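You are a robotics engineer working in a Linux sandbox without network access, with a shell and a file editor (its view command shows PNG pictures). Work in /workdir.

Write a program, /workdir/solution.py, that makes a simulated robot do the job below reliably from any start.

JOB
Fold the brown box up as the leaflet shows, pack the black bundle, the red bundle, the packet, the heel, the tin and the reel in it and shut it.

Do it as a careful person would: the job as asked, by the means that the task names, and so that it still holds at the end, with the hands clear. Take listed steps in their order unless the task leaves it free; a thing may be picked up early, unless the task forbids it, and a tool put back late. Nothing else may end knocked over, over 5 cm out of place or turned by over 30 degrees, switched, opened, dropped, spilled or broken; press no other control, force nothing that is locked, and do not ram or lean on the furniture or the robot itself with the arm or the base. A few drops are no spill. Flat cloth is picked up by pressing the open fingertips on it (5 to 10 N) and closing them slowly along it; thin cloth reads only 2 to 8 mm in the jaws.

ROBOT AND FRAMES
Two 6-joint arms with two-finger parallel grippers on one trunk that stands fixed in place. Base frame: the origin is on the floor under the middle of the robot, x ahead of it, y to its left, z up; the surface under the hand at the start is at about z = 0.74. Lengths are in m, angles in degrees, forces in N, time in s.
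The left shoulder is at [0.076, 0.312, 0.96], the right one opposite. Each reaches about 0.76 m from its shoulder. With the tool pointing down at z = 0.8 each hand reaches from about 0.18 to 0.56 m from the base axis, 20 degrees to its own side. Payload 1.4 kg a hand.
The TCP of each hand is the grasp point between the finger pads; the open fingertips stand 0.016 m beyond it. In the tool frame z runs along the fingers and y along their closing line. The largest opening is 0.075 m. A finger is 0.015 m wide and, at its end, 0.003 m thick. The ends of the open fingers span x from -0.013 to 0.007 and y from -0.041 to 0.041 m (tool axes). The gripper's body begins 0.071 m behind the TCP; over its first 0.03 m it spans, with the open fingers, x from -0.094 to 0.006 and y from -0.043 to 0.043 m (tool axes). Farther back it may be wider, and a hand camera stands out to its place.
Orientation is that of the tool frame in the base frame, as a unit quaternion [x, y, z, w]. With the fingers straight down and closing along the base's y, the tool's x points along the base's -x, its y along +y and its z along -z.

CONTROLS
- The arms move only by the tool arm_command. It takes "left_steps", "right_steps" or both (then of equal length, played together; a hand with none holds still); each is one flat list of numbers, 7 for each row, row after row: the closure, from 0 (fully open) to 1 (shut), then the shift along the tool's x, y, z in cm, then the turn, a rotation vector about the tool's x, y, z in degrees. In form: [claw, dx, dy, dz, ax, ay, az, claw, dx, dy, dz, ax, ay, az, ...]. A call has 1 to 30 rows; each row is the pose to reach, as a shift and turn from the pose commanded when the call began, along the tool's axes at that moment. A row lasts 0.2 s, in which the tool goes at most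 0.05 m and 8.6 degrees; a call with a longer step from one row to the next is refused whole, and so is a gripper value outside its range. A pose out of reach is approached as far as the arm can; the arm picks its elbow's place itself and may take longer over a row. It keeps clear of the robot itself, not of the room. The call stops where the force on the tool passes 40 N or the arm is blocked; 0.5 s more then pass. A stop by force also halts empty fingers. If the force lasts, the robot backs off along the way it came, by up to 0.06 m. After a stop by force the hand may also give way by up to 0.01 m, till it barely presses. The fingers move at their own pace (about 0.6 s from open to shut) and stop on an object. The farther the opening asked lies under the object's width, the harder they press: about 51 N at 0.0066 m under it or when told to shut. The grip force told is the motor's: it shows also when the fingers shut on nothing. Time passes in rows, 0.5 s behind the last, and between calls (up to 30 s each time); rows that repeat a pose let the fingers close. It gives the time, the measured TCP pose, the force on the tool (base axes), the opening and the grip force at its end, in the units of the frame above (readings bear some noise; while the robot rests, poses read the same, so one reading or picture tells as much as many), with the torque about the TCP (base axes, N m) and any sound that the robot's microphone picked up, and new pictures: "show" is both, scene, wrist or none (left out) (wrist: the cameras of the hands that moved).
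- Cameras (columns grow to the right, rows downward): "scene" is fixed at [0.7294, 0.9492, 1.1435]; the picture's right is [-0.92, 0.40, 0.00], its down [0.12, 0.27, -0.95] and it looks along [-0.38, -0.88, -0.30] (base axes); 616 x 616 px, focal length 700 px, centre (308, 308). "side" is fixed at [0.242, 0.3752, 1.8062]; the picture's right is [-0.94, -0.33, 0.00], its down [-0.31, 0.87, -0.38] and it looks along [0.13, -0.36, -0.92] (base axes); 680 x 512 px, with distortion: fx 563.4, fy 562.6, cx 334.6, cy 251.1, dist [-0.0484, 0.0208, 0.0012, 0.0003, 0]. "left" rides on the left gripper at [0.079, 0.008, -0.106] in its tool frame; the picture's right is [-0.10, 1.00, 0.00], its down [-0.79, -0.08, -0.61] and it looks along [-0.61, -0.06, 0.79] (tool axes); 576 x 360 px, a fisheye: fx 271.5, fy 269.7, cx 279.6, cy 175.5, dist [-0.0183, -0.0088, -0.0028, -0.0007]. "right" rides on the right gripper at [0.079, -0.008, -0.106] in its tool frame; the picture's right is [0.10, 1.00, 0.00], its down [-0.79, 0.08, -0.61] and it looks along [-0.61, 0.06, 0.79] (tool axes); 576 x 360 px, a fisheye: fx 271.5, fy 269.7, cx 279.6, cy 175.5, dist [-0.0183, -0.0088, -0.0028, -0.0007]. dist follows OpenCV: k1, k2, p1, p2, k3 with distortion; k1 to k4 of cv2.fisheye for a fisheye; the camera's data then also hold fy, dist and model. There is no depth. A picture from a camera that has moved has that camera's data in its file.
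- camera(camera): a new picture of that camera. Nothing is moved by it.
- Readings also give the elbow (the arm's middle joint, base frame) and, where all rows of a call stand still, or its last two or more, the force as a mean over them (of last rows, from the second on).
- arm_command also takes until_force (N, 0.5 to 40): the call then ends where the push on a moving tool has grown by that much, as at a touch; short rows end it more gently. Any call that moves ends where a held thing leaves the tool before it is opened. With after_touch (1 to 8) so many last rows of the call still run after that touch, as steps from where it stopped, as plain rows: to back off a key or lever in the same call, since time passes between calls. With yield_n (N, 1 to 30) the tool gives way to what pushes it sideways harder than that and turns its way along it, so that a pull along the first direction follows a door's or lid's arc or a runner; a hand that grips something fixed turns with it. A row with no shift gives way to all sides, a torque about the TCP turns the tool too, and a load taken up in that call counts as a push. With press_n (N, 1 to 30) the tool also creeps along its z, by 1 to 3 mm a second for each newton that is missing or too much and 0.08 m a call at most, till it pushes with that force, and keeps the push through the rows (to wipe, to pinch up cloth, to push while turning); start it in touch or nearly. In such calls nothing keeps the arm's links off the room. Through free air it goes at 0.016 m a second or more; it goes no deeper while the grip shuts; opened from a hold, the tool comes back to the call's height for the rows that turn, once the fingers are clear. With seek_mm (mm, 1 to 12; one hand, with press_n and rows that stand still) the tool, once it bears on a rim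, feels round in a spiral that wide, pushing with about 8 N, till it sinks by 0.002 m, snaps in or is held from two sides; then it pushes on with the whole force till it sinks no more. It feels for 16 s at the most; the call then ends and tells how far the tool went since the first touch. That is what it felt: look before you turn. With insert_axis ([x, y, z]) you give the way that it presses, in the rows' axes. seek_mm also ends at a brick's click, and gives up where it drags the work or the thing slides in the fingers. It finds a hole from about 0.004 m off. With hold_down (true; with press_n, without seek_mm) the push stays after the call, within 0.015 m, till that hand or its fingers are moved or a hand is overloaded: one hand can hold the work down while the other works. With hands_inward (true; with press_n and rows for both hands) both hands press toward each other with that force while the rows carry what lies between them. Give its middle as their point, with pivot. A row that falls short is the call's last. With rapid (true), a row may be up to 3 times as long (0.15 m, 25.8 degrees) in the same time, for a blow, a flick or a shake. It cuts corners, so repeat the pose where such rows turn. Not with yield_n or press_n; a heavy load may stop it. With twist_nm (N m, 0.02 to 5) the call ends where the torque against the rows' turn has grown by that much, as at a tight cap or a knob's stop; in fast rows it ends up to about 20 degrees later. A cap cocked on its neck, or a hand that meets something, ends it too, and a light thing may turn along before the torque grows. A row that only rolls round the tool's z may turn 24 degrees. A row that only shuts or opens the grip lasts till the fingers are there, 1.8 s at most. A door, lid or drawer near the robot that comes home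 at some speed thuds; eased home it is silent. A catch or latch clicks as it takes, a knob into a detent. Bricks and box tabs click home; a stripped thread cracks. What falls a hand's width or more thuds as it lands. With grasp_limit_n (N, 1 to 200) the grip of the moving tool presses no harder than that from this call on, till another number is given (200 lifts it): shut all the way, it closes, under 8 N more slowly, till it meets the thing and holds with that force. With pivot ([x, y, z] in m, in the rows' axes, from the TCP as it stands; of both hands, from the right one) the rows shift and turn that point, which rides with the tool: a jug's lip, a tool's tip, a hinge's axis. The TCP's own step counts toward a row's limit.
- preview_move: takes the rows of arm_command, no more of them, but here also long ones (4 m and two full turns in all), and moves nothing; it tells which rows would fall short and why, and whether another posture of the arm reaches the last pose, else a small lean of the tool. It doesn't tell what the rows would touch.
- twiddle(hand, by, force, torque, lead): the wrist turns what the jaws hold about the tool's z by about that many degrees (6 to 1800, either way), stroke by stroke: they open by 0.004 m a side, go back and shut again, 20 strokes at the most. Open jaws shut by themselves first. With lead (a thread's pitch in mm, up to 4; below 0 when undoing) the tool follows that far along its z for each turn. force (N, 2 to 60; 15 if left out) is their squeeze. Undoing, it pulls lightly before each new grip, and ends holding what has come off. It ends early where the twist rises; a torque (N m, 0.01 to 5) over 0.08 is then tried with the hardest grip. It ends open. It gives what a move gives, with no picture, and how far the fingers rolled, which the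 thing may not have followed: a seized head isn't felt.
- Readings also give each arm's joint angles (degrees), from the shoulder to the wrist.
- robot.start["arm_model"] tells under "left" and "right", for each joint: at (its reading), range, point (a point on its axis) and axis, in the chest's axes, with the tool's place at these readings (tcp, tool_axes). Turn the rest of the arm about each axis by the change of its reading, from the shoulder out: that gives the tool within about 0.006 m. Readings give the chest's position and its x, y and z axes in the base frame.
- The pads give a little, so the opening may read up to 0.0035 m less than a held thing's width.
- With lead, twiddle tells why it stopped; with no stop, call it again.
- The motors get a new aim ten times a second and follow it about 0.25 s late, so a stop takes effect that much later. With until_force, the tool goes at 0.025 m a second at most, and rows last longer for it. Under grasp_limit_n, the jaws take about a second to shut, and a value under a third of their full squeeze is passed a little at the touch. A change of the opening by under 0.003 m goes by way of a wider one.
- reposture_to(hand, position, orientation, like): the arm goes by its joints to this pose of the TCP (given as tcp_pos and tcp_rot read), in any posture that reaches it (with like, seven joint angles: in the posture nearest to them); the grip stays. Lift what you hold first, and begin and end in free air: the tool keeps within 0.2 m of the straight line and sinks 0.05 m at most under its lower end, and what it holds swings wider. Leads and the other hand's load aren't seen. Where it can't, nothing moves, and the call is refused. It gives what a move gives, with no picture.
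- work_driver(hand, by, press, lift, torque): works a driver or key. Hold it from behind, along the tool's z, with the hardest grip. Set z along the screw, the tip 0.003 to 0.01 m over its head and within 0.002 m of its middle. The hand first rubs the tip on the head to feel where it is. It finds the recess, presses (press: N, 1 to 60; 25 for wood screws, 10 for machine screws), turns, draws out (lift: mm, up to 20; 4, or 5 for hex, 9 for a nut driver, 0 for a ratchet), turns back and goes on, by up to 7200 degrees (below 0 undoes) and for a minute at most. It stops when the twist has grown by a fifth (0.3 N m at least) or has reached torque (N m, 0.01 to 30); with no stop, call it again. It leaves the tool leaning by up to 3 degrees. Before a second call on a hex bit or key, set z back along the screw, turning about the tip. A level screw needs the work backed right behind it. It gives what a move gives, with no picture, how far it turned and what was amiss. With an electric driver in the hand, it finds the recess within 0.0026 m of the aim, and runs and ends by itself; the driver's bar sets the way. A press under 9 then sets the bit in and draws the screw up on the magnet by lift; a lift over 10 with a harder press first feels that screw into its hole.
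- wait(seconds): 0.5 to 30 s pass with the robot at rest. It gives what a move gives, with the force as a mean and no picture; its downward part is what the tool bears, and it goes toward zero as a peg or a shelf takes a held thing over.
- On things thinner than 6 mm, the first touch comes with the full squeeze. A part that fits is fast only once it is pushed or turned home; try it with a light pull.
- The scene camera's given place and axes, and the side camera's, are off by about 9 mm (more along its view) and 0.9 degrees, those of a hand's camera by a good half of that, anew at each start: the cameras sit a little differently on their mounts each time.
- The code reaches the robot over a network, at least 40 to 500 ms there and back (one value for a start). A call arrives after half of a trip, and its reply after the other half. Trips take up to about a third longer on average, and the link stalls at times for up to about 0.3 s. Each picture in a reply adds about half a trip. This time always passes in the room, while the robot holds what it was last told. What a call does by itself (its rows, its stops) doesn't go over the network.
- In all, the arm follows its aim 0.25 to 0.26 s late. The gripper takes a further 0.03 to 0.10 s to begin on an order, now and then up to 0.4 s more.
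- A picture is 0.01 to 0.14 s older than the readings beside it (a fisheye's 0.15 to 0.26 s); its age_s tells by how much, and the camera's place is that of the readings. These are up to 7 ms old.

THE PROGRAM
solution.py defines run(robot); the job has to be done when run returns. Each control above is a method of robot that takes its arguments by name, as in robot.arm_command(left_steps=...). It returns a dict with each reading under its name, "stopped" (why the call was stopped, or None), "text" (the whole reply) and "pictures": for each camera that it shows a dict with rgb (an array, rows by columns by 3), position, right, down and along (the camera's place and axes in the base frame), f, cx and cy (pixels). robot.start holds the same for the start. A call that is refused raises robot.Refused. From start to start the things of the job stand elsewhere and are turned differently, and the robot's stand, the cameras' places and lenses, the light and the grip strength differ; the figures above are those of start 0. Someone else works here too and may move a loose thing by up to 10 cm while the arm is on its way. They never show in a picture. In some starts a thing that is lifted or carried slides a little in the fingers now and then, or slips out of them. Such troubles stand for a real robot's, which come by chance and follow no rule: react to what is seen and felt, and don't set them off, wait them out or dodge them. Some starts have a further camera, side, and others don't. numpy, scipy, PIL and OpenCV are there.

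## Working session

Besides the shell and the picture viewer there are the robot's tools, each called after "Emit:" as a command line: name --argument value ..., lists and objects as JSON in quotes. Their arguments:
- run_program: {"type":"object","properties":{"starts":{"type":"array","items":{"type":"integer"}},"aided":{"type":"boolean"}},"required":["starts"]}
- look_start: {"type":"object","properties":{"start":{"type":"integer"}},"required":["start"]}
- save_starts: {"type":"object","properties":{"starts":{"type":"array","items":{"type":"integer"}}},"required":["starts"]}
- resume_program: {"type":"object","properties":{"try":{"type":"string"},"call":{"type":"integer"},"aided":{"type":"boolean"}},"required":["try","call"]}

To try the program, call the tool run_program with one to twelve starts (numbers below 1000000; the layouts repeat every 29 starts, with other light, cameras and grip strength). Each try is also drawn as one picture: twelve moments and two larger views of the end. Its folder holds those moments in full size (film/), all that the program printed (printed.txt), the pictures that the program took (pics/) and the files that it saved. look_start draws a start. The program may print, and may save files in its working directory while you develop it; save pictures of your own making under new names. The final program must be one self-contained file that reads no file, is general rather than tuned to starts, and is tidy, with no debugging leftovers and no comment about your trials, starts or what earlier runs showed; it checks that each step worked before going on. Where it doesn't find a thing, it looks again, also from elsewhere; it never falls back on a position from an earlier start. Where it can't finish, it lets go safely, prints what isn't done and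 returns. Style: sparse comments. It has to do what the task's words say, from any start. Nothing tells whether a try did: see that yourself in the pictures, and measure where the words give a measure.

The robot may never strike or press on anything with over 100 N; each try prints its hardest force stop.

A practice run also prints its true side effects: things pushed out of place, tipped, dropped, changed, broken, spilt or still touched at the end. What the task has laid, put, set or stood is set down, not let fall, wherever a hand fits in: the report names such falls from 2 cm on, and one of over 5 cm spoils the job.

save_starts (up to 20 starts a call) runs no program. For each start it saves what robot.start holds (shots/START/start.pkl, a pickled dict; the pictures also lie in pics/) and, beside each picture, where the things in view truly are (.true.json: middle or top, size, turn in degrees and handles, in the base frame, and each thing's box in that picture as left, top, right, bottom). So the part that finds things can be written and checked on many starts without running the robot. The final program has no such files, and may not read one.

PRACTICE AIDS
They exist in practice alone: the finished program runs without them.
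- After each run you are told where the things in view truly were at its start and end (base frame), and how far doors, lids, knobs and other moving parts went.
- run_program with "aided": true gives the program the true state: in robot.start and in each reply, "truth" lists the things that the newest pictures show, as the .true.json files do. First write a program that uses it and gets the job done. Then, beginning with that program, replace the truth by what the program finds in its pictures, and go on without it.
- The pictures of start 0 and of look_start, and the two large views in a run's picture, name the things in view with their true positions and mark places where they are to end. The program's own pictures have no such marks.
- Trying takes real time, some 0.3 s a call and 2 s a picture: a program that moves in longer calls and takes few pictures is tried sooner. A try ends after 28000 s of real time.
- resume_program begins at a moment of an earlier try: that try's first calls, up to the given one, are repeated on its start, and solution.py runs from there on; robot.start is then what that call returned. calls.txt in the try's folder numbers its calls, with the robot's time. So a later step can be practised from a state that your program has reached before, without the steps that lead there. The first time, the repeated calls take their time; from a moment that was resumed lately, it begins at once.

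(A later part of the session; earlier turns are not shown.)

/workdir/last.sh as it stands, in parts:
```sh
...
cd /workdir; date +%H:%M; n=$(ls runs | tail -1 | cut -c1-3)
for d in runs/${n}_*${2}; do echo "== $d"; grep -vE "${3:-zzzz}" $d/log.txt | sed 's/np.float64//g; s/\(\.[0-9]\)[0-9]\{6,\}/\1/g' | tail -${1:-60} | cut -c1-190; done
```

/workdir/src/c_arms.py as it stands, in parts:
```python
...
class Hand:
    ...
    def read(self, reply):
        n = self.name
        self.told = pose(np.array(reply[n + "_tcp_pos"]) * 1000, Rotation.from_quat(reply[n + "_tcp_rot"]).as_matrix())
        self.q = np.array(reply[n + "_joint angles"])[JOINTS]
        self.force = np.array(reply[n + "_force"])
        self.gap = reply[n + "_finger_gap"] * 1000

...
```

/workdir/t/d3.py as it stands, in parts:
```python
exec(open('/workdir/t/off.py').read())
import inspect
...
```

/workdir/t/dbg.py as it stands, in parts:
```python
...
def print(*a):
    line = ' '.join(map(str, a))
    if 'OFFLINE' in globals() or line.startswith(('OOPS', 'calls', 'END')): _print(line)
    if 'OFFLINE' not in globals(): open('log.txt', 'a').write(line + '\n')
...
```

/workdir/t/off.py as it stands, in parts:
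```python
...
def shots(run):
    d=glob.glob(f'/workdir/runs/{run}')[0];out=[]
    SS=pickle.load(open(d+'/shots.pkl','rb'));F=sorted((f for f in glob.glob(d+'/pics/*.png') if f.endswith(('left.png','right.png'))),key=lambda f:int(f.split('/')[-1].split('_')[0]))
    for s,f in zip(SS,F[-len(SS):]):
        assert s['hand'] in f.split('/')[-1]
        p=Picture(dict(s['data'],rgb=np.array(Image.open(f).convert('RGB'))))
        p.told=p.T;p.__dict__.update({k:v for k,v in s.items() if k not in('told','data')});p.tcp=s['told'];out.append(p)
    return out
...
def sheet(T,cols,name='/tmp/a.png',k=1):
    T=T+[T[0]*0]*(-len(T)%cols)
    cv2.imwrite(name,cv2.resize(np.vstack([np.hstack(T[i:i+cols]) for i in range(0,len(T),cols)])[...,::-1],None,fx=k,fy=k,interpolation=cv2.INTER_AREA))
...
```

```bash
cd /workdir && g(){ grep -E "^#($2) " runs/088_start$1/replies.txt | python3 -c "
import sys,re
for l in sys.stdin:
    g=lambda k:(re.search(k+r': ([^|]*)',l) or [0,''])[1].strip()
    h='$3'
    print(l.split()[0],g('time_s'),g(h+'_tcp_pos'),g(h+'_force'),'gap',g(h+'_finger_gap'),g(h+'_grasp_force'),(re.search('(stopped[^|]{0,170}|heard[^|]*)',l) or [''])[0])
"; }; declare -f g > t/g.sh; sed -i 's/runs\/088_start\$1/runs\/$1/' t/g.sh; g 19 "43[0-9]|44[0-6]" left; echo; g 14 "40[5-9]|41[0-9]" left; echo; g 7 "15[3-9]|16[0-2]" left; sed -n '/^#40[0-9]/,/packed/p' runs/088_start14/log.txt | head -14 | cut -c1-150; grep -B8 -A6 "RECOVER 250" runs/088_start6/log.txt | cut -c1-150;  g 6 "24[4-9]|250" left
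```

```text
#430 953.7 [0.3213, 0.1927, 0.8111] [-1.6, 0.9, 0.0] gap 0.0597 0.0 
#431 956.0 [0.3198, 0.1935, 0.755] [-0.7, 0.7, 5.2] gap 0.0597 0.2 
#432 959.0 [0.3246, 0.192, 0.761] [-0.2, -0.5, 0.3] gap 0.0321 31.9 
#433 960.5 [0.3251, 0.1906, 0.7885] [-0.2, -0.2, -1.4] gap 0.0326 0.7 
#436 965.0 [0.3537, -0.0018, 0.8294] [-0.3, 0.6, -0.6] gap 0.0 0.0 stopped in row 11 (left hand): the held thing left the tool; the commanded pose is now the measured one

#437 965.8 [0.3538, -0.0029, 0.829] [0.6, -0.8, 0.3] gap 0.0 0.0 
#440 967.8 [0.3544, -0.0026, 0.8329] [-3.2, 1.2, -0.1] gap 0.0 0.1 
#441 968.8 [0.354, -0.0031, 0.8348] [-0.7, 0.7, -0.1] gap 0.0 0.0 
#442 969.9 [0.3543, -0.0031, 0.8349] [0.6, 0.2, -1.2] gap 0.0 0.0 
#443 971.2 [0.3545, -0.0028, 0.8305] [-0.1, -0.7, 0.9] gap 0.0 0.0 
#444 972.8 [0.3549, -0.003, 0.8845] [0.1, -0.1, -1.2] gap 0.0 0.1 
#445 976.7 [0.3358, 0.2362, 1.0095] [1.1, -1.5, 0.8] gap 0.0747 0.1 
#446 978.7 [0.4683, 0.2785, 0.9784] [-2.9, 0.7, 0.6] gap 0.0747 0.2 

#405 1059.2 [0.5122, 0.1919, 0.7552] [-0.1, -0.5, 5.2] gap 0.0678 0.0 
#406 1062.7 [0.5095, 0.1941, 0.7597] [-0.1, 0.7, 0.6] gap 0.0396 31.4 
#407 1065.1 [0.5105, 0.1917, 0.7843] [1.0, -0.2, -0.7] gap 0.0226 0.1 
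#410 1068.2 [0.5104, 0.1918, 0.7869] [1.3, 0.2, 0.9] gap 0.0 22.3 stopped in row 1 (left hand): the held thing left the tool; the commanded pose is now the measured one

#411 1071.5 [0.3581, 0.0509, 0.8255] [-0.3, -0.5, 0.7] gap 0.0 23.0 
#414 1074.8 [0.3597, 0.0566, 0.8237] [1.8, -2.0, -1.2] gap 0.0 22.7 
#415 1076.1 [0.36, 0.0561, 0.8241] [-0.1, -0.4, 0.0] gap 0.0 22.2 
#416 1077.4 [0.3601, 0.056, 0.8238] [0.5, -1.2, 0.6] gap 0.0 22.4 
#417 1078.9 [0.3565, 0.0597, 0.8221] [-0.1, 0.0, 0.6] gap 0.0 22.0 
#418 1080.9 [0.3607, 0.057, 0.8747] [0.1, 0.1, 0.3] gap 0.0 22.5 
#419 1085.1 [0.3313, 0.2478, 1.0068] [1.2, 0.2, 0.6] gap 0.0747 0.0 

#153 253.5 [0.398, 0.173, 0.8095] [0.1, -0.1, 0.8] gap 0.0598 0.0 
#155 254.8 [0.3948, 0.1744, 0.8071] [2.0, -1.0, -0.5] gap 0.0598 0.0 
#156 257.0 [0.3939, 0.1738, 0.7768] [-0.2, -0.9, 15.1] gap 0.0593 0.1 
#157 259.2 [0.3949, 0.1715, 0.806] [-0.4, 0.3, -0.5] gap 0.0594 0.1 
#158 261.9 [0.3951, 0.1742, 0.8094] [-0.8, -0.5, 1.4] gap 0.0594 0.1 
#160 263.4 [0.3954, 0.1757, 0.8096] [-2.0, 0.7, -0.3] gap 0.0594 0.0 
#161 265.6 [0.3953, 0.1751, 0.776] [-2.3, -1.3, 15.1] gap 0.0592 0.0 
#162 267.8 [0.396, 0.1737, 0.8054] [0.1, -0.5, -1.3] gap 0.0593 0.0 
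#401 look ensure lr n153 s0.97 box err [0, 0, 0] -0 Lfear=90(-5) Rfear=90(-5)
#407 pick left packet g22.6/74.5 (354,-17) y-25 t0 
#409 look slot lr n97 s0.95 box err [0, 0, 0] -0 Lfear=90(-5)
   STOP 410 ['left'] stopped in row 1 (left hand): the held thing left the tool; the commanded pose i [507. 188.  32.]
#413 look slot lr n133 s0.96 box err [-1, 1, 0] -0 Lfear=90(-4) Rfear=90(-5)
#414 !! set_down the left hand missed its grip (354,-17) y-25 t0 Lside=89 Lfear=90 top=80 inner=99 front=90 Lbear=101 back=26 Rfear=90
  RECOVER 414 the left hand missed its grip ['bring', 'set_down', 'check_grip']
#434 pick left packet g39.6/74.5 (354,-17) y-25 t0 
#436 look slot lr n99 s0.95 box err [0, -1, 0] -0 Lfear=90(-4)
#439 look slot lr n126 s0.93 box err [-1, 1, 0] -0 Lfear=90(-4) Rfear=90(-5)
#443 set_down left g48.5/74.5 (357,-10) y-26 t0 
#445 look pack lr n127 s0.95 box err [0, 0, 0] 0 Lfear=90(-4) Rfear=90(-5)
  packed packet in_box True seen [-20.  67.   0.] true (array([-24.,  67.,  14.]), 0)
#226 push_over left left front ear g0.1/0.1 (350,-27) y-1 t0 Lfear=80 Rbear=97 Lside=80
#230 look ear_in lr n76 s0.93 box err [-3, -2, 0] 0 Lside=80(-0)
#235    waited (350,-27) y-1 t0 Lbear=166 Lside=82 Rbear=96 Lfear=80 Rside=80
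#236 push_over left left back ear g0.1/0.1 (350,-27) y-1 t0 Lbear=100 Rbear=96 Lside=81 Rside=80
#242 look ensure lr n179 s0.98 box err [0, -1, 0] 0 Lside=81(-0) Lfear=80(+1) Lbear=99(-1)
#245 look take_wall lr n142 s0.99 box err [-2, -1, 0] 0 
#247 take_wall right g74.7/2.3 (352,-19) y0 t1 Rside=84 Rbear=96 Rfear=79 Lbear=99
#250 !! raise_front the left hand missed its grip (370,-17) y1 t17 Rside=80 Rbear=96 Rfear=79 Lfear=80 back=4
  RECOVER 250 the left hand missed its grip ['ensure', 'front', 'front_up', 'raise_front', 'check_grip']
#260 look ensure lr n179 s0.97 box err [-1, -1, 0] 1 front=-0(-0) top=0(+9?)
#263 look take_wall lr n145 s0.99 box err [-2, -2, 0] 1 top=0(+11?)
#265 take_wall right g75.2/2.2 (367,-10) y1 t1 Rside=84 Rbear=96 Rfear=79 Lbear=99
#275 raise_front left g0.0/2.2 (359,-18) y-3 t0 inner=3 Rside=85 top=4 Rbear=96 front=75 Lfear=86 Rfear=88
#278 look front_up lr n63 s0.84 box err [-6, -1, 0] 0 front=75(+18) top=3(-5?) Rfear=89(-6)
     roll aim 18 F 5.0 [-60.1  96.4] front=91 top=11 inner=10 Lside=nan Lfear=91 Rfear=90
#246 564.7 [0.3369, 0.2327, 1.0095] [1.0, 0.6, 0.3] gap 0.0747 0.1 
#247 565.8 [0.3369, 0.2327, 1.0094] [1.2, -0.6, 1.0] gap 0.0747 0.0 
#248 568.1 [0.3368, 0.2328, 1.0093] [1.0, -0.8, 0.7] gap 0.0747 0.2 
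#249 571.7 [0.1792, 0.0118, 0.9279] [1.0, 0.7, 1.3] gap 0.0657 0.1 
#250 575.0 [0.2118, -0.0107, 0.9162] [-0.6, 1.6, 0.7] gap 0.0 41.6 
```

```bash
cd /workdir && cat > /tmp/v.py <<'E'
exec(open('/workdir/t/off.py').read())
T=[]
for run,calls in (('088_start7',(154,155,156)),('088_start19',(428,429,430,431,432,433,438,439,441,442,443,444,445,446,447,448,449,450,451,452,453,454))):
    for p in shots(run):
        if p.call in calls and p.hand=='left':
            im=p.rgb.copy();cv2.putText(im,f'{run} {p.call}',(150,350),0,.6,(255,255,0),2);T.append(im)
sheet(T[:8],2,k=1)
E
python3 /tmp/v.py
```

```text
(no output)
```

View /tmp/a.png

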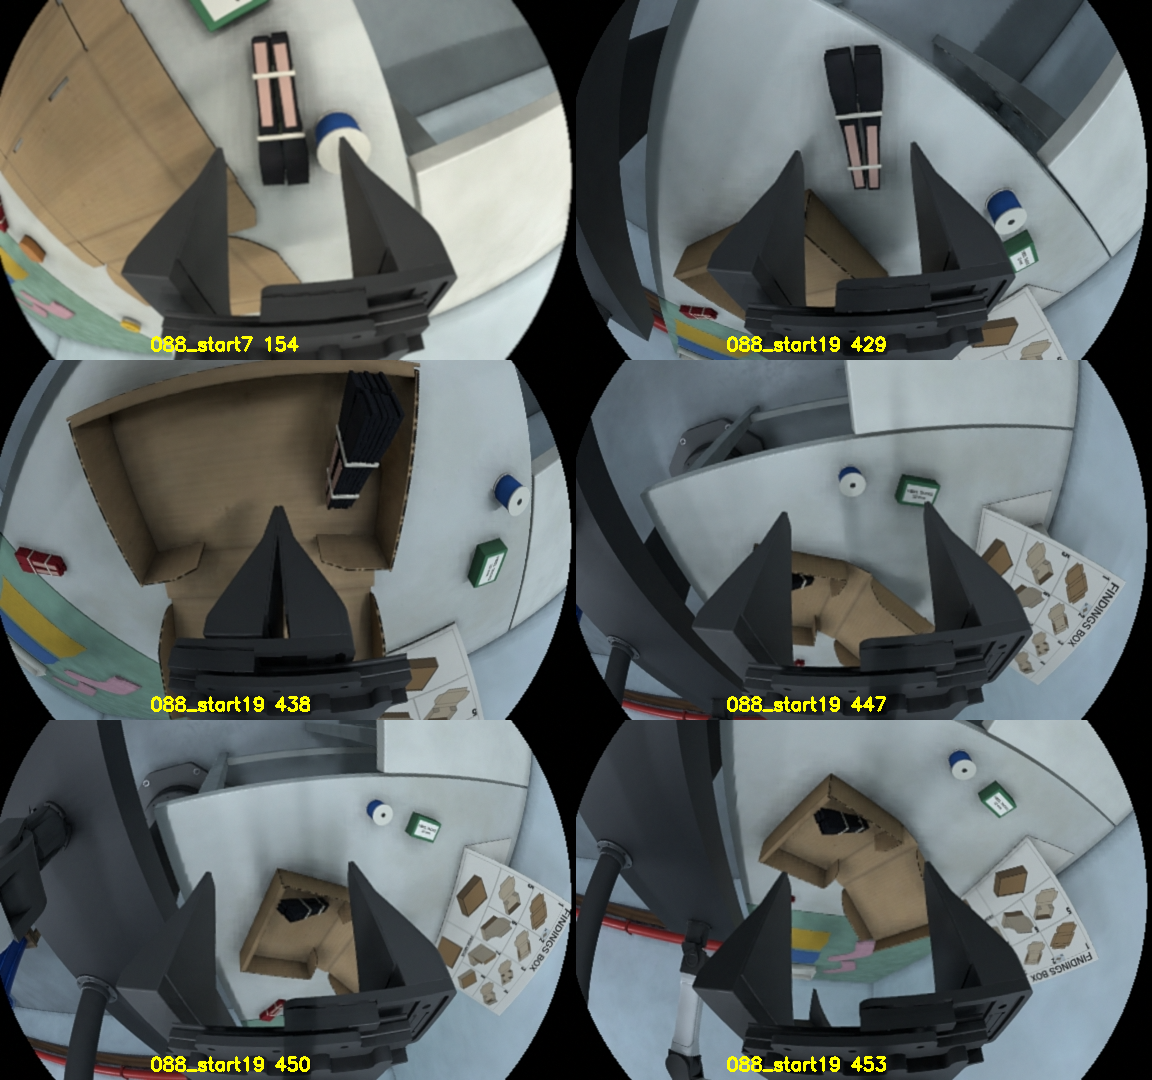

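```bash
cd /workdir && cat > t/grips.py <<'E'
import sys,re,glob
for d in sorted(glob.glob('/workdir/runs/'+sys.argv[1])):
    try: L=open(d+'/replies.txt').read().split('\n')
    except OSError: continue
    R=[]
    for l in L:
        g=lambda k:(re.search(k+r': ([^|]*)',l) or [0,''])[1].strip()
        if g('left_finger_gap'): R.append((l.split()[0],{h:(float(g(h+'_finger_gap'))*1000,float(g(h+'_grasp_force')),eval(g(h+'_tcp_pos'))[2]*1000-740) for h in('left','right')}))
    for h in('left','right'):
        for i in range(1,len(R)-1):
            a,b,c=R[i-1][1][h],R[i][1][h],R[i+1][1][h]
            if a[0]>1 and a[1]>15 and b[1]<0.5*a[1] and b[0]<a[0]+1.5 and not 7<a[0]<11 or a[0]>1 and a[1]>15 and b[0]<a[0]-1.5 and not 7<a[0]<22:
                print(d[-12:],h[0],R[i][0],*['%.1f/%.0fN z%.0f ->'%v for v in(a,b,c)])
E
python3 t/grips.py '08[0-8]_*' | head -50
```

```text
/087_start14 l #313 15.5/43N z38 -> 15.9/13N z37 -> 15.9/13N z35 ->
/087_start14 r #186 42.0/51N z26 -> 35.5/0N z29 -> 30.0/0N z34 ->
s/087_start2 r #187 42.2/56N z20 -> 35.2/1N z22 -> 30.6/0N z38 ->
s/087_start2 r #203 42.5/26N z18 -> 32.6/0N z28 -> 29.4/0N z28 ->
/087_start21 l #302 16.4/50N z44 -> 16.8/14N z42 -> 16.9/14N z41 ->
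/087_start21 l #308 15.5/53N z45 -> 16.0/14N z44 -> 16.0/14N z42 ->
/087_start21 l #314 15.2/54N z46 -> 15.7/14N z44 -> 15.7/14N z42 ->
/087_start21 l #320 14.1/55N z45 -> 14.2/14N z43 -> 14.1/13N z40 ->
/087_start21 l #359 6.5/26N z57 -> 2.8/10N z49 -> 2.8/10N z46 ->
/087_start23 r #187 42.0/50N z16 -> 29.9/0N z20 -> 29.9/0N z34 ->
s/087_start7 l #226 42.0/53N z19 -> 35.4/0N z22 -> 30.6/0N z35 ->
s/088_start1 l #165 42.1/53N z21 -> 30.0/0N z24 -> 30.0/0N z36 ->
s/088_start1 l #182 42.2/53N z21 -> 30.3/0N z30 -> 30.3/0N z33 ->
s/088_start1 l #199 42.4/54N z21 -> 35.4/0N z24 -> 30.3/0N z38 ->
/088_start14 l #407 39.6/31N z20 -> 22.6/0N z44 -> 0.0/22N z47 ->
/088_start19 l #149 42.0/50N z20 -> 35.3/0N z22 -> 30.6/0N z34 ->
/088_start19 l #433 32.1/32N z21 -> 32.6/1N z48 -> 0.0/0N z89 ->
/088_start20 r #197 42.1/52N z16 -> 29.4/0N z18 -> 29.4/0N z34 ->
/088_start20 r #214 42.1/53N z16 -> 35.3/0N z25 -> 30.7/0N z30 ->
/088_start25 l #167 42.1/51N z16 -> 34.4/2N z19 -> 29.8/0N z35 ->
```

```bash
cd /workdir && for s in 14 6 4; do awk '/saved p/{f=1} f{print}' runs/088_start$s/log.txt | sed 's/np.float64//g' | awk '/lower_lid/{f=1} f{print}' | cut -c1-150 | head -44; echo; done
```

```text
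#603 lower_lid  g0.0/0.0 (406,-3) y28 t0 flap=76 lid=61
#605 look bend_flap lr n68 s0.94 box err [3, -1, 0] -0 lid=61(-1) Lbear=100(+5)
     fol l 2.9 [40 49 75][43 77] r 0.0 [-82 -41 108][-81 108] back=91 lid=62 flap=76 [405.  -3.]
#608 look bend_flap lr n64 s0.91 box err [1, -2, 0] -0 Lbear=100(+5)
     fol l 2.7 [41 49 76][43 77] r 0.0 [-84 -37 102][-82 103] back=91 lid=63 flap=76 [405.  -3.]
#611 look bend_flap lr n64 s0.93 box err [1, -2, 0] -0 Lbear=100(+5)
     fol l 2.8 [42 48 76][41 75] r 0.2 [-77 -42 100][-76  99] back=91 lid=63 flap=76 [405.  -3.]
     fol l 3.0 [42 48 74][41 75] r 0.5 [-74 -39  98][-73  98] back=91 lid=63 flap=78 [405.  -3.]
     fol l 3.4 [42 48 73][41 75] r 0.9 [-71 -38  96][-69  97] back=91 lid=64 flap=86 [405.  -3.]
     fol l 3.8 [42 48 73][41 75] r 1.4 [-68 -39  95][-65  97] back=91 lid=65 flap=93 [405.  -3.]
     fol l 4.2 [42 48 73][41 75] r 1.9 [-63 -41  95][-60  97] back=90 lid=66 flap=104 [406.  -3.]
#618 look bend_flap lr n70 s0.95 box err [0, -2, 0] -1 flap=104(-15) Lfear=90(-4) Lbear=100(+4)
     fol l 4.7 [41 48 72][41 75] r 2.7 [-61 -36 105][-57 107] back=90 lid=66 flap=99 [406.  -3.]
     fol l 4.7 [42 47 73][41 75] r 3.3 [-61 -36 104][-57 107] back=89 lid=68 flap=95 [406.  -3.]
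#622 look bend_flap lr n67 s0.94 box err [0, -3, 0] -1 flap=95(+3) Lbear=100(+4)
     fol l 2.2 [43 48 75][43 78] r 0.0 [-81 -37 104][-80 104] back=90 lid=64 flap=83 [406.  -3.]
     fol l 2.0 [43 47 76][43 78] r 0.0 [-107  -37  106][-108  104] back=90 lid=63 flap=83 [406.  -3.]
#624 bend_flap  g0.0/0.0 (406,-3) y28 t0 lid=63 flap=83
#626 look bend_flap lr n67 s0.94 box err [2, -1, 0] -1 flap=83(+1) Lbear=100(+4)
     fol l 1.8 [42 46 77][43 77] r 0.0 [-81 -41  98][-80  99] back=89 lid=62 flap=83 [406.  -3.]
#629 look bend_flap lr n67 s0.93 box err [0, -2, 0] -0 Lfear=90(-6)
     fol l 1.9 [44 45 77][43 77] r 0.0 [-78 -41 107][-78 103] back=89 lid=61 flap=83 [406.  -3.]
#632 look bend_flap lr n66 s0.92 box err [0, -2, 0] -1 
     fol l 1.9 [44 46 76][42 77] r 0.3 [-72 -39 100][-71 100] back=89 lid=61 flap=84 [406.  -3.]
     fol l 2.3 [44 46 76][42 77] r 0.6 [-70 -39  98][-68 100] back=89 lid=62 flap=89 [406.  -3.]
     fol l 2.6 [44 46 76][42 77] r 0.7 [-66 -40  99][-65 100] back=89 lid=61 flap=95 [406.  -3.]
     fol l 3.0 [43 46 74][42 77] r 1.3 [-66 -40  96][-62 101] back=89 lid=63 flap=96 [406.  -3.]
     fol l 3.4 [44 47 75][42 77] r 1.7 [-61 -40 100][-59 101] back=89 lid=61 flap=103 [406.  -3.]
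#639 look bend_flap lr n60 s0.97 box err [0, -1, 0] -1 flap=104(-54?) Lfear=90(-5)
     fol l 3.9 [43 45 75][42 77] r 2.1 [-60 -37 102][-57 105] back=89 lid=63 flap=104 [406.  -3.]
     fol l 3.9 [43 45 75][42 77] r 2.4 [-59 -36 102][-57 105] back=89 lid=63 flap=105 [406.  -3.]
#643 look bend_flap lr n71 s0.93 box err [0, -3, 0] -1 back=89(+4) lid=63(-5) flap=105(-20)
     fol l 4.6 [42 48 75][42 77] r 2.9 [-58 -40 109][-56 109] back=88 lid=66 flap=100 [406.  -3.]
     fol l 4.6 [42 48 75][42 77] r 3.3 [-57 -39 109][-56 109] back=88 lid=66 flap=96 [406.  -3.]
#647 look bend_flap lr n69 s0.95 box err [1, -4, 0] -1 flap=96(+3)
     fol l 1.5 [42 46 75][43 78] r 0.0 [-78 -36 105][-80 104] back=91 lid=64 flap=83 [406.  -3.]
     fol l 1.3 [43 46 76][43 78] r 0.0 [-106  -36  106][-108  104] back=91 lid=61 flap=83 [406.  -3.]
#649 bend_flap  g0.0/0.0 (406,-3) y28 t0 flap=83 lid=61
#651 look bend_flap lr n69 s0.93 box err [1, -2, 0] -0 flap=83(+2)
     fol l 1.4 [43 45 78][43 77] r 0.0 [-79 -41 103][-79 103] back=89 lid=60 flap=83 [406.  -4.]
#654 look bend_flap lr n72 s0.94 box err [0, -1, 0] -1 front=90(-8)
     fol l 1.6 [46 46 77][43 77] r 0.0 [-75 -38 111][-76 109] back=90 lid=61 flap=83 [406.  -4.]
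#657 look bend_flap lr n70 s0.93 box err [0, -1, 0] -1 
     fol l 1.7 [45 45 77][43 77] r 0.6 [-73 -40  99][-70 101] back=90 lid=61 flap=83 [406.  -4.]

#573 lower_lid  g0.0/0.1 (393,-14) y26 t0 lid=58 flap=74
#575 look bend_flap lr n83 s0.93 box err [2, 0, 0] 0 top=80(+7) lid=58(-1) Lbear=96(-8)
     fol l 3.2 [45 48 77][44 78] r 0.0 [-79 -41 116][-79 115] back=91 lid=57 flap=74 [393. -14.]
#578 look bend_flap lr n69 s0.95 box err [1, -1, 0] 0 top=80(+7) Lbear=96(-9)
     fol l 3.3 [45 48 78][44 78] r 0.0 [-76 -42 125][-77 120] back=91 lid=56 flap=74 [393. -14.]
#581 look bend_flap lr n70 s0.95 box err [1, -1, 0] 0 top=80(+7) Lbear=96(-10)
     fol l 3.3 [43 49 76][44 79] r 0.0 [-71 -40 116][-71 115] back=91 lid=59 flap=74 [393. -14.]
     fol l 3.7 [43 48 76][44 79] r 0.2 [-68 -41 113][-68 113] back=91 lid=59 flap=75 [393. -14.]
     fol l 4.1 [43 49 74][44 79] r 0.3 [-64 -40 113][-64 112] back=91 lid=62 flap=76 [393. -14.]
     fol l 4.5 [42 48 75][44 79] r 1.2 [-64 -41 110][-59 111] back=90 lid=63 flap=84 [393. -14.]
     fol l 4.8 [43 48 75][44 79] r 2.2 [-60 -40 109][-55 110] back=88 lid=65 flap=93 [393. -14.]
#588 look bend_flap lr n78 s0.96 box err [0, -1, 0] -0 top=80(+6) flap=93(+4) Lbear=96(-12)
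     fol l 2.9 [43 47 75][43 78] r 0.0 [-79 -38 108][-80 104] back=90 lid=65 flap=83 [393. -14.]
     fol l 2.6 [43 47 75][43 78] r 0.0 [-105  -40  110][-108  104] back=90 lid=64 flap=83 [393. -14.]
#590 bend_flap  g0.0/0.1 (393,-14) y26 t0 lid=64 flap=83
#592 look bend_flap lr n72 s0.92 box err [1, -1, 0] 1 top=80(+7) flap=83(+2) Lbear=96(-11)
     fol l 2.2 [42 46 75][43 77] r 0.0 [-80 -40  97][-81  95] back=90 lid=62 flap=83 [393. -14.]
#595 look bend_flap lr n73 s0.92 box err [0, -1, 0] 0 top=80(+7) Lbear=96(-10)
     fol l 1.9 [43 47 75][43 77] r 0.0 [-79 -40  97][-80  98] back=91 lid=61 flap=83 [393. -14.]
#598 look bend_flap lr n71 s0.92 box err [1, -1, 0] 0 top=80(+7) Lbear=96(-9)
     fol l 2.2 [45 46 76][42 76] r 0.4 [-75 -40  96][-72  97] back=90 lid=61 flap=84 [393. -14.]
     fol l 2.5 [44 46 76][42 76] r 0.8 [-72 -39  95][-69  97] back=90 lid=61 flap=88 [393. -14.]
     fol l 2.8 [44 46 76][42 76] r 1.0 [-67 -39  96][-66  97] back=90 lid=60 flap=95 [393. -14.]
     fol l 3.1 [43 46 75][42 76] r 1.6 [-67 -40  96][-63  98] back=90 lid=60 flap=96 [393. -14.]
     fol l 3.4 [43 46 74][42 76] r 2.0 [-62 -41  97][-60  98] back=90 lid=61 flap=105 [393. -14.]
#605 look bend_flap lr n60 s0.97 box err [0, -1, 0] 0 top=80(+7) flap=105(-53?) Lbear=96(-9)
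     fol l 3.9 [44 46 75][42 76] r 2.2 [-60 -41  99][-58 100] back=90 lid=61 flap=108 [393. -14.]
     fol l 4.0 [44 46 75][42 76] r 2.3 [-59 -39  99][-58 100] back=90 lid=62 flap=108 [393. -14.]
#609 look bend_flap lr n62 s0.93 box err [2, -1, 0] 0 top=80(+7) flap=108(-57) Lbear=96(-8)
     fol l 4.6 [43 46 74][42 76] r 2.8 [-61 -40 101][-57 106] back=90 lid=61 flap=108 [393. -14.]
     fol l 4.8 [44 46 75][42 76] r 3.3 [-59 -40 107][-57 106] back=90 lid=60 flap=109 [393. -14.]
#613 look bend_flap lr n62 s0.95 box err [2, -1, 0] 0 top=80(+7) flap=109(-58?) Lbear=96(-8)
     fol l 5.3 [43 47 74][42 76] r 3.5 [-58 -40 107][-57 108] back=90 lid=60 flap=109 [393. -14.]
     fol l 5.3 [43 47 74][42 76] r 3.7 [-58 -40 107][-57 108] back=89 lid=61 flap=109 [393. -14.]
#617 look bend_flap lr n59 s0.95 box err [1, -1, 0] 0 top=80(+7) flap=109(-53?) Lbear=96(-9)
     fol l 1.9 [46 46 77][43 78] r 0.0 [-83 -37 106][-80 104] back=90 lid=58 flap=83 [393. -14.]
     fol l 1.9 [45 46 76][43 78] r 0.0 [-106  -39  108][-108  104] back=91 lid=59 flap=83 [393. -14.]
#619 bend_flap  g0.0/0.1 (393,-14) y26 t0 lid=59 flap=83
#621 look bend_flap lr n84 s0.94 box err [2, -1, 0] 0 top=80(+7) flap=83(-0) Lbear=96(-10)
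     fol l 1.8 [44 45 78][44 79] r 0.0 [-77 -41 112][-77 111] back=91 lid=59 flap=83 [393. -14.]
#624 look bend_flap lr n68 s0.92 box err [1, -1, 0] 0 top=80(+7) Lbear=96(-10)
     fol l 1.6 [44 46 76][44 79] r 0.0 [-78 -40 111][-77 109] back=91 lid=59 flap=83 [393. -14.]
#627 look bend_flap lr n72 s0.95 box err [1, -1, 0] 0 top=80(+7) Lbear=96(-10)
     fol l 1.8 [46 45 78][43 78] r 0.4 [-72 -40 105][-70 105] back=89 lid=58 flap=84 [393. -14.]

#586 lower_lid  g0.0/0.0 (411,-4) y27 t0 flap=74 lid=61
#588 look bend_flap lr n74 s0.95 box err [1, 0, 0] -0 top=78(+5) lid=61(-1) Lbear=92(-6)
     fol l 2.3 [42 51 73][43 77] r 0.0 [-83 -41 107][-81 110] back=91 lid=63 flap=74 [411.  -4.]
#591 look bend_flap lr n67 s0.92 box err [0, -1, 0] 0 top=78(+5) Lbear=92(-6)
     fol l 2.0 [42 51 75][43 77] r 0.0 [-86 -40 101][-84 102] back=91 lid=63 flap=74 [410.  -5.]
#594 look bend_flap lr n68 s0.93 box err [0, -1, 0] 0 top=78(+5) Lbear=92(-7)
     fol l 2.0 [43 50 73][41 75] r 0.5 [-80 -41  95][-77  97] back=90 lid=64 flap=74 [410.  -5.]
     fol l 2.3 [43 50 73][41 75] r 0.9 [-77 -41  93][-74  96] back=90 lid=64 flap=81 [410.  -5.]
     fol l 2.7 [43 50 73][41 75] r 1.1 [-72 -41  92][-70  95] back=nan lid=64 flap=90 [410.  -5.]
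     fol l 3.1 [43 49 74][41 75] r 1.4 [-68 -41  92][-65  95] back=nan lid=63 flap=99 [410.  -5.]
     fol l 3.5 [42 50 73][41 75] r 2.3 [-66 -41  91][-61  95] back=nan lid=64 flap=102 [410.  -5.]
#601 look bend_flap lr n68 s0.92 box err [-1, -2, 0] -0 top=78(+5) flap=102(+1) Lfear=90(-6) Lbear=92(-8)
#601 bend_flap  g0.0/0.0 (410,-5) y27 t0 flap=102 lid=64
     fol l 3.5 [44 50 71][39 72] r 2.5 [-66 -38  81][-64  84] back=nan lid=67 flap=105 [410.  -5.]
     fol l 3.5 [43 50 68][39 70] r 2.5 [-66 -39  76][-66  78] back=nan lid=69 flap=107 [411.  -5.]
     fol l 3.5 [43 50 67][38 69] r 2.3 [-66 -38  71][-66  73] back=nan lid=72 flap=107 [411.  -5.]
     fol l 3.5 [43 50 65][37 67] r 2.2 [-66 -37  66][-67  68] back=nan lid=74 flap=107 [411.  -5.]
     fol l 3.5 [42 50 63][37 66] r 2.1 [-67 -38  61][-68  62] back=nan lid=77 flap=106 [411.  -5.]
     fol l 3.5 [43 49 61][36 64] r 2.0 [-67 -38  57][-68  57] back=nan lid=81 flap=103 [411.  -5.]
     fol l 3.5 [43 49 60][36 62] r 1.9 [-67 -37  51][-68  51] back=nan lid=84 flap=102 [411.  -5.]
     fol l 3.5 [43 50 60][35 61] r 1.7 [-67 -38  49][-68  49] back=nan lid=85 flap=104 [411.  -5.]
     fol l 3.5 [42 49 60][35 61] r 0.0 [-80 -41  57][-80  56] back=nan lid=86 flap=91 [410.  -6.]
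     fol l 3.5 [42 49 56][35 58] r 0.0 [-100  -39   89][-100   88] back=87 lid=90 flap=90 [410.  -6.]
     fol l 3.5 [42 49 55][34 56] r 0.0 [-103  -37   84][-100   88] back=87 lid=91 flap=89 [410.  -6.]
#615 tuck_flap  g0.0/0.0 (410,-6) y27 t0 flap=88
#619 look shut lr n143 s0.97 box err [1, 1, 0] -0 top=78(+5) Lbear=90(-5) Rfear=90(-7)
     fol r 0.0 [-51  58  66][-50  68] back=nan lid=91 flap=88 [410.  -6.]
     fol r 0.3 [-51  57  56][-50  55] back=nan lid=92 flap=88 [410.  -6.]
     fol r 0.6 [-52  57  49][-50  48] back=nan lid=94 flap=86 [410.  -6.]
     fol r 1.6 [-52  58  48][-50  44] back=nan lid=95 flap=85 [410.  -6.]
     fol r 3.2 [-51  57  48][-50  42] back=nan lid=95 flap=85 [410.  -6.]
     fol r 4.7 [-52  58  48][-50  42] back=nan lid=95 flap=85 [410.  -6.]
#627    waited (410,-5) y27 t0 flap=85 Rwing=90 lid=95
#629    waited (410,-5) y27 t0 lid=95 flap=85 Rwing=90
#629 press_lid  g74.6/0.3 (410,-5) y27 t0 lid=95 flap=85
#632 look ensure lr n140 s0.97 box err [1, -1, 0] 0 top=78(+5) Lbear=89(-5) Rfear=90(-6)
END ok back=nan lid=nan flap=nan
calls 633 pics 214 real 1315 cpu 139 start 04:52:04
```

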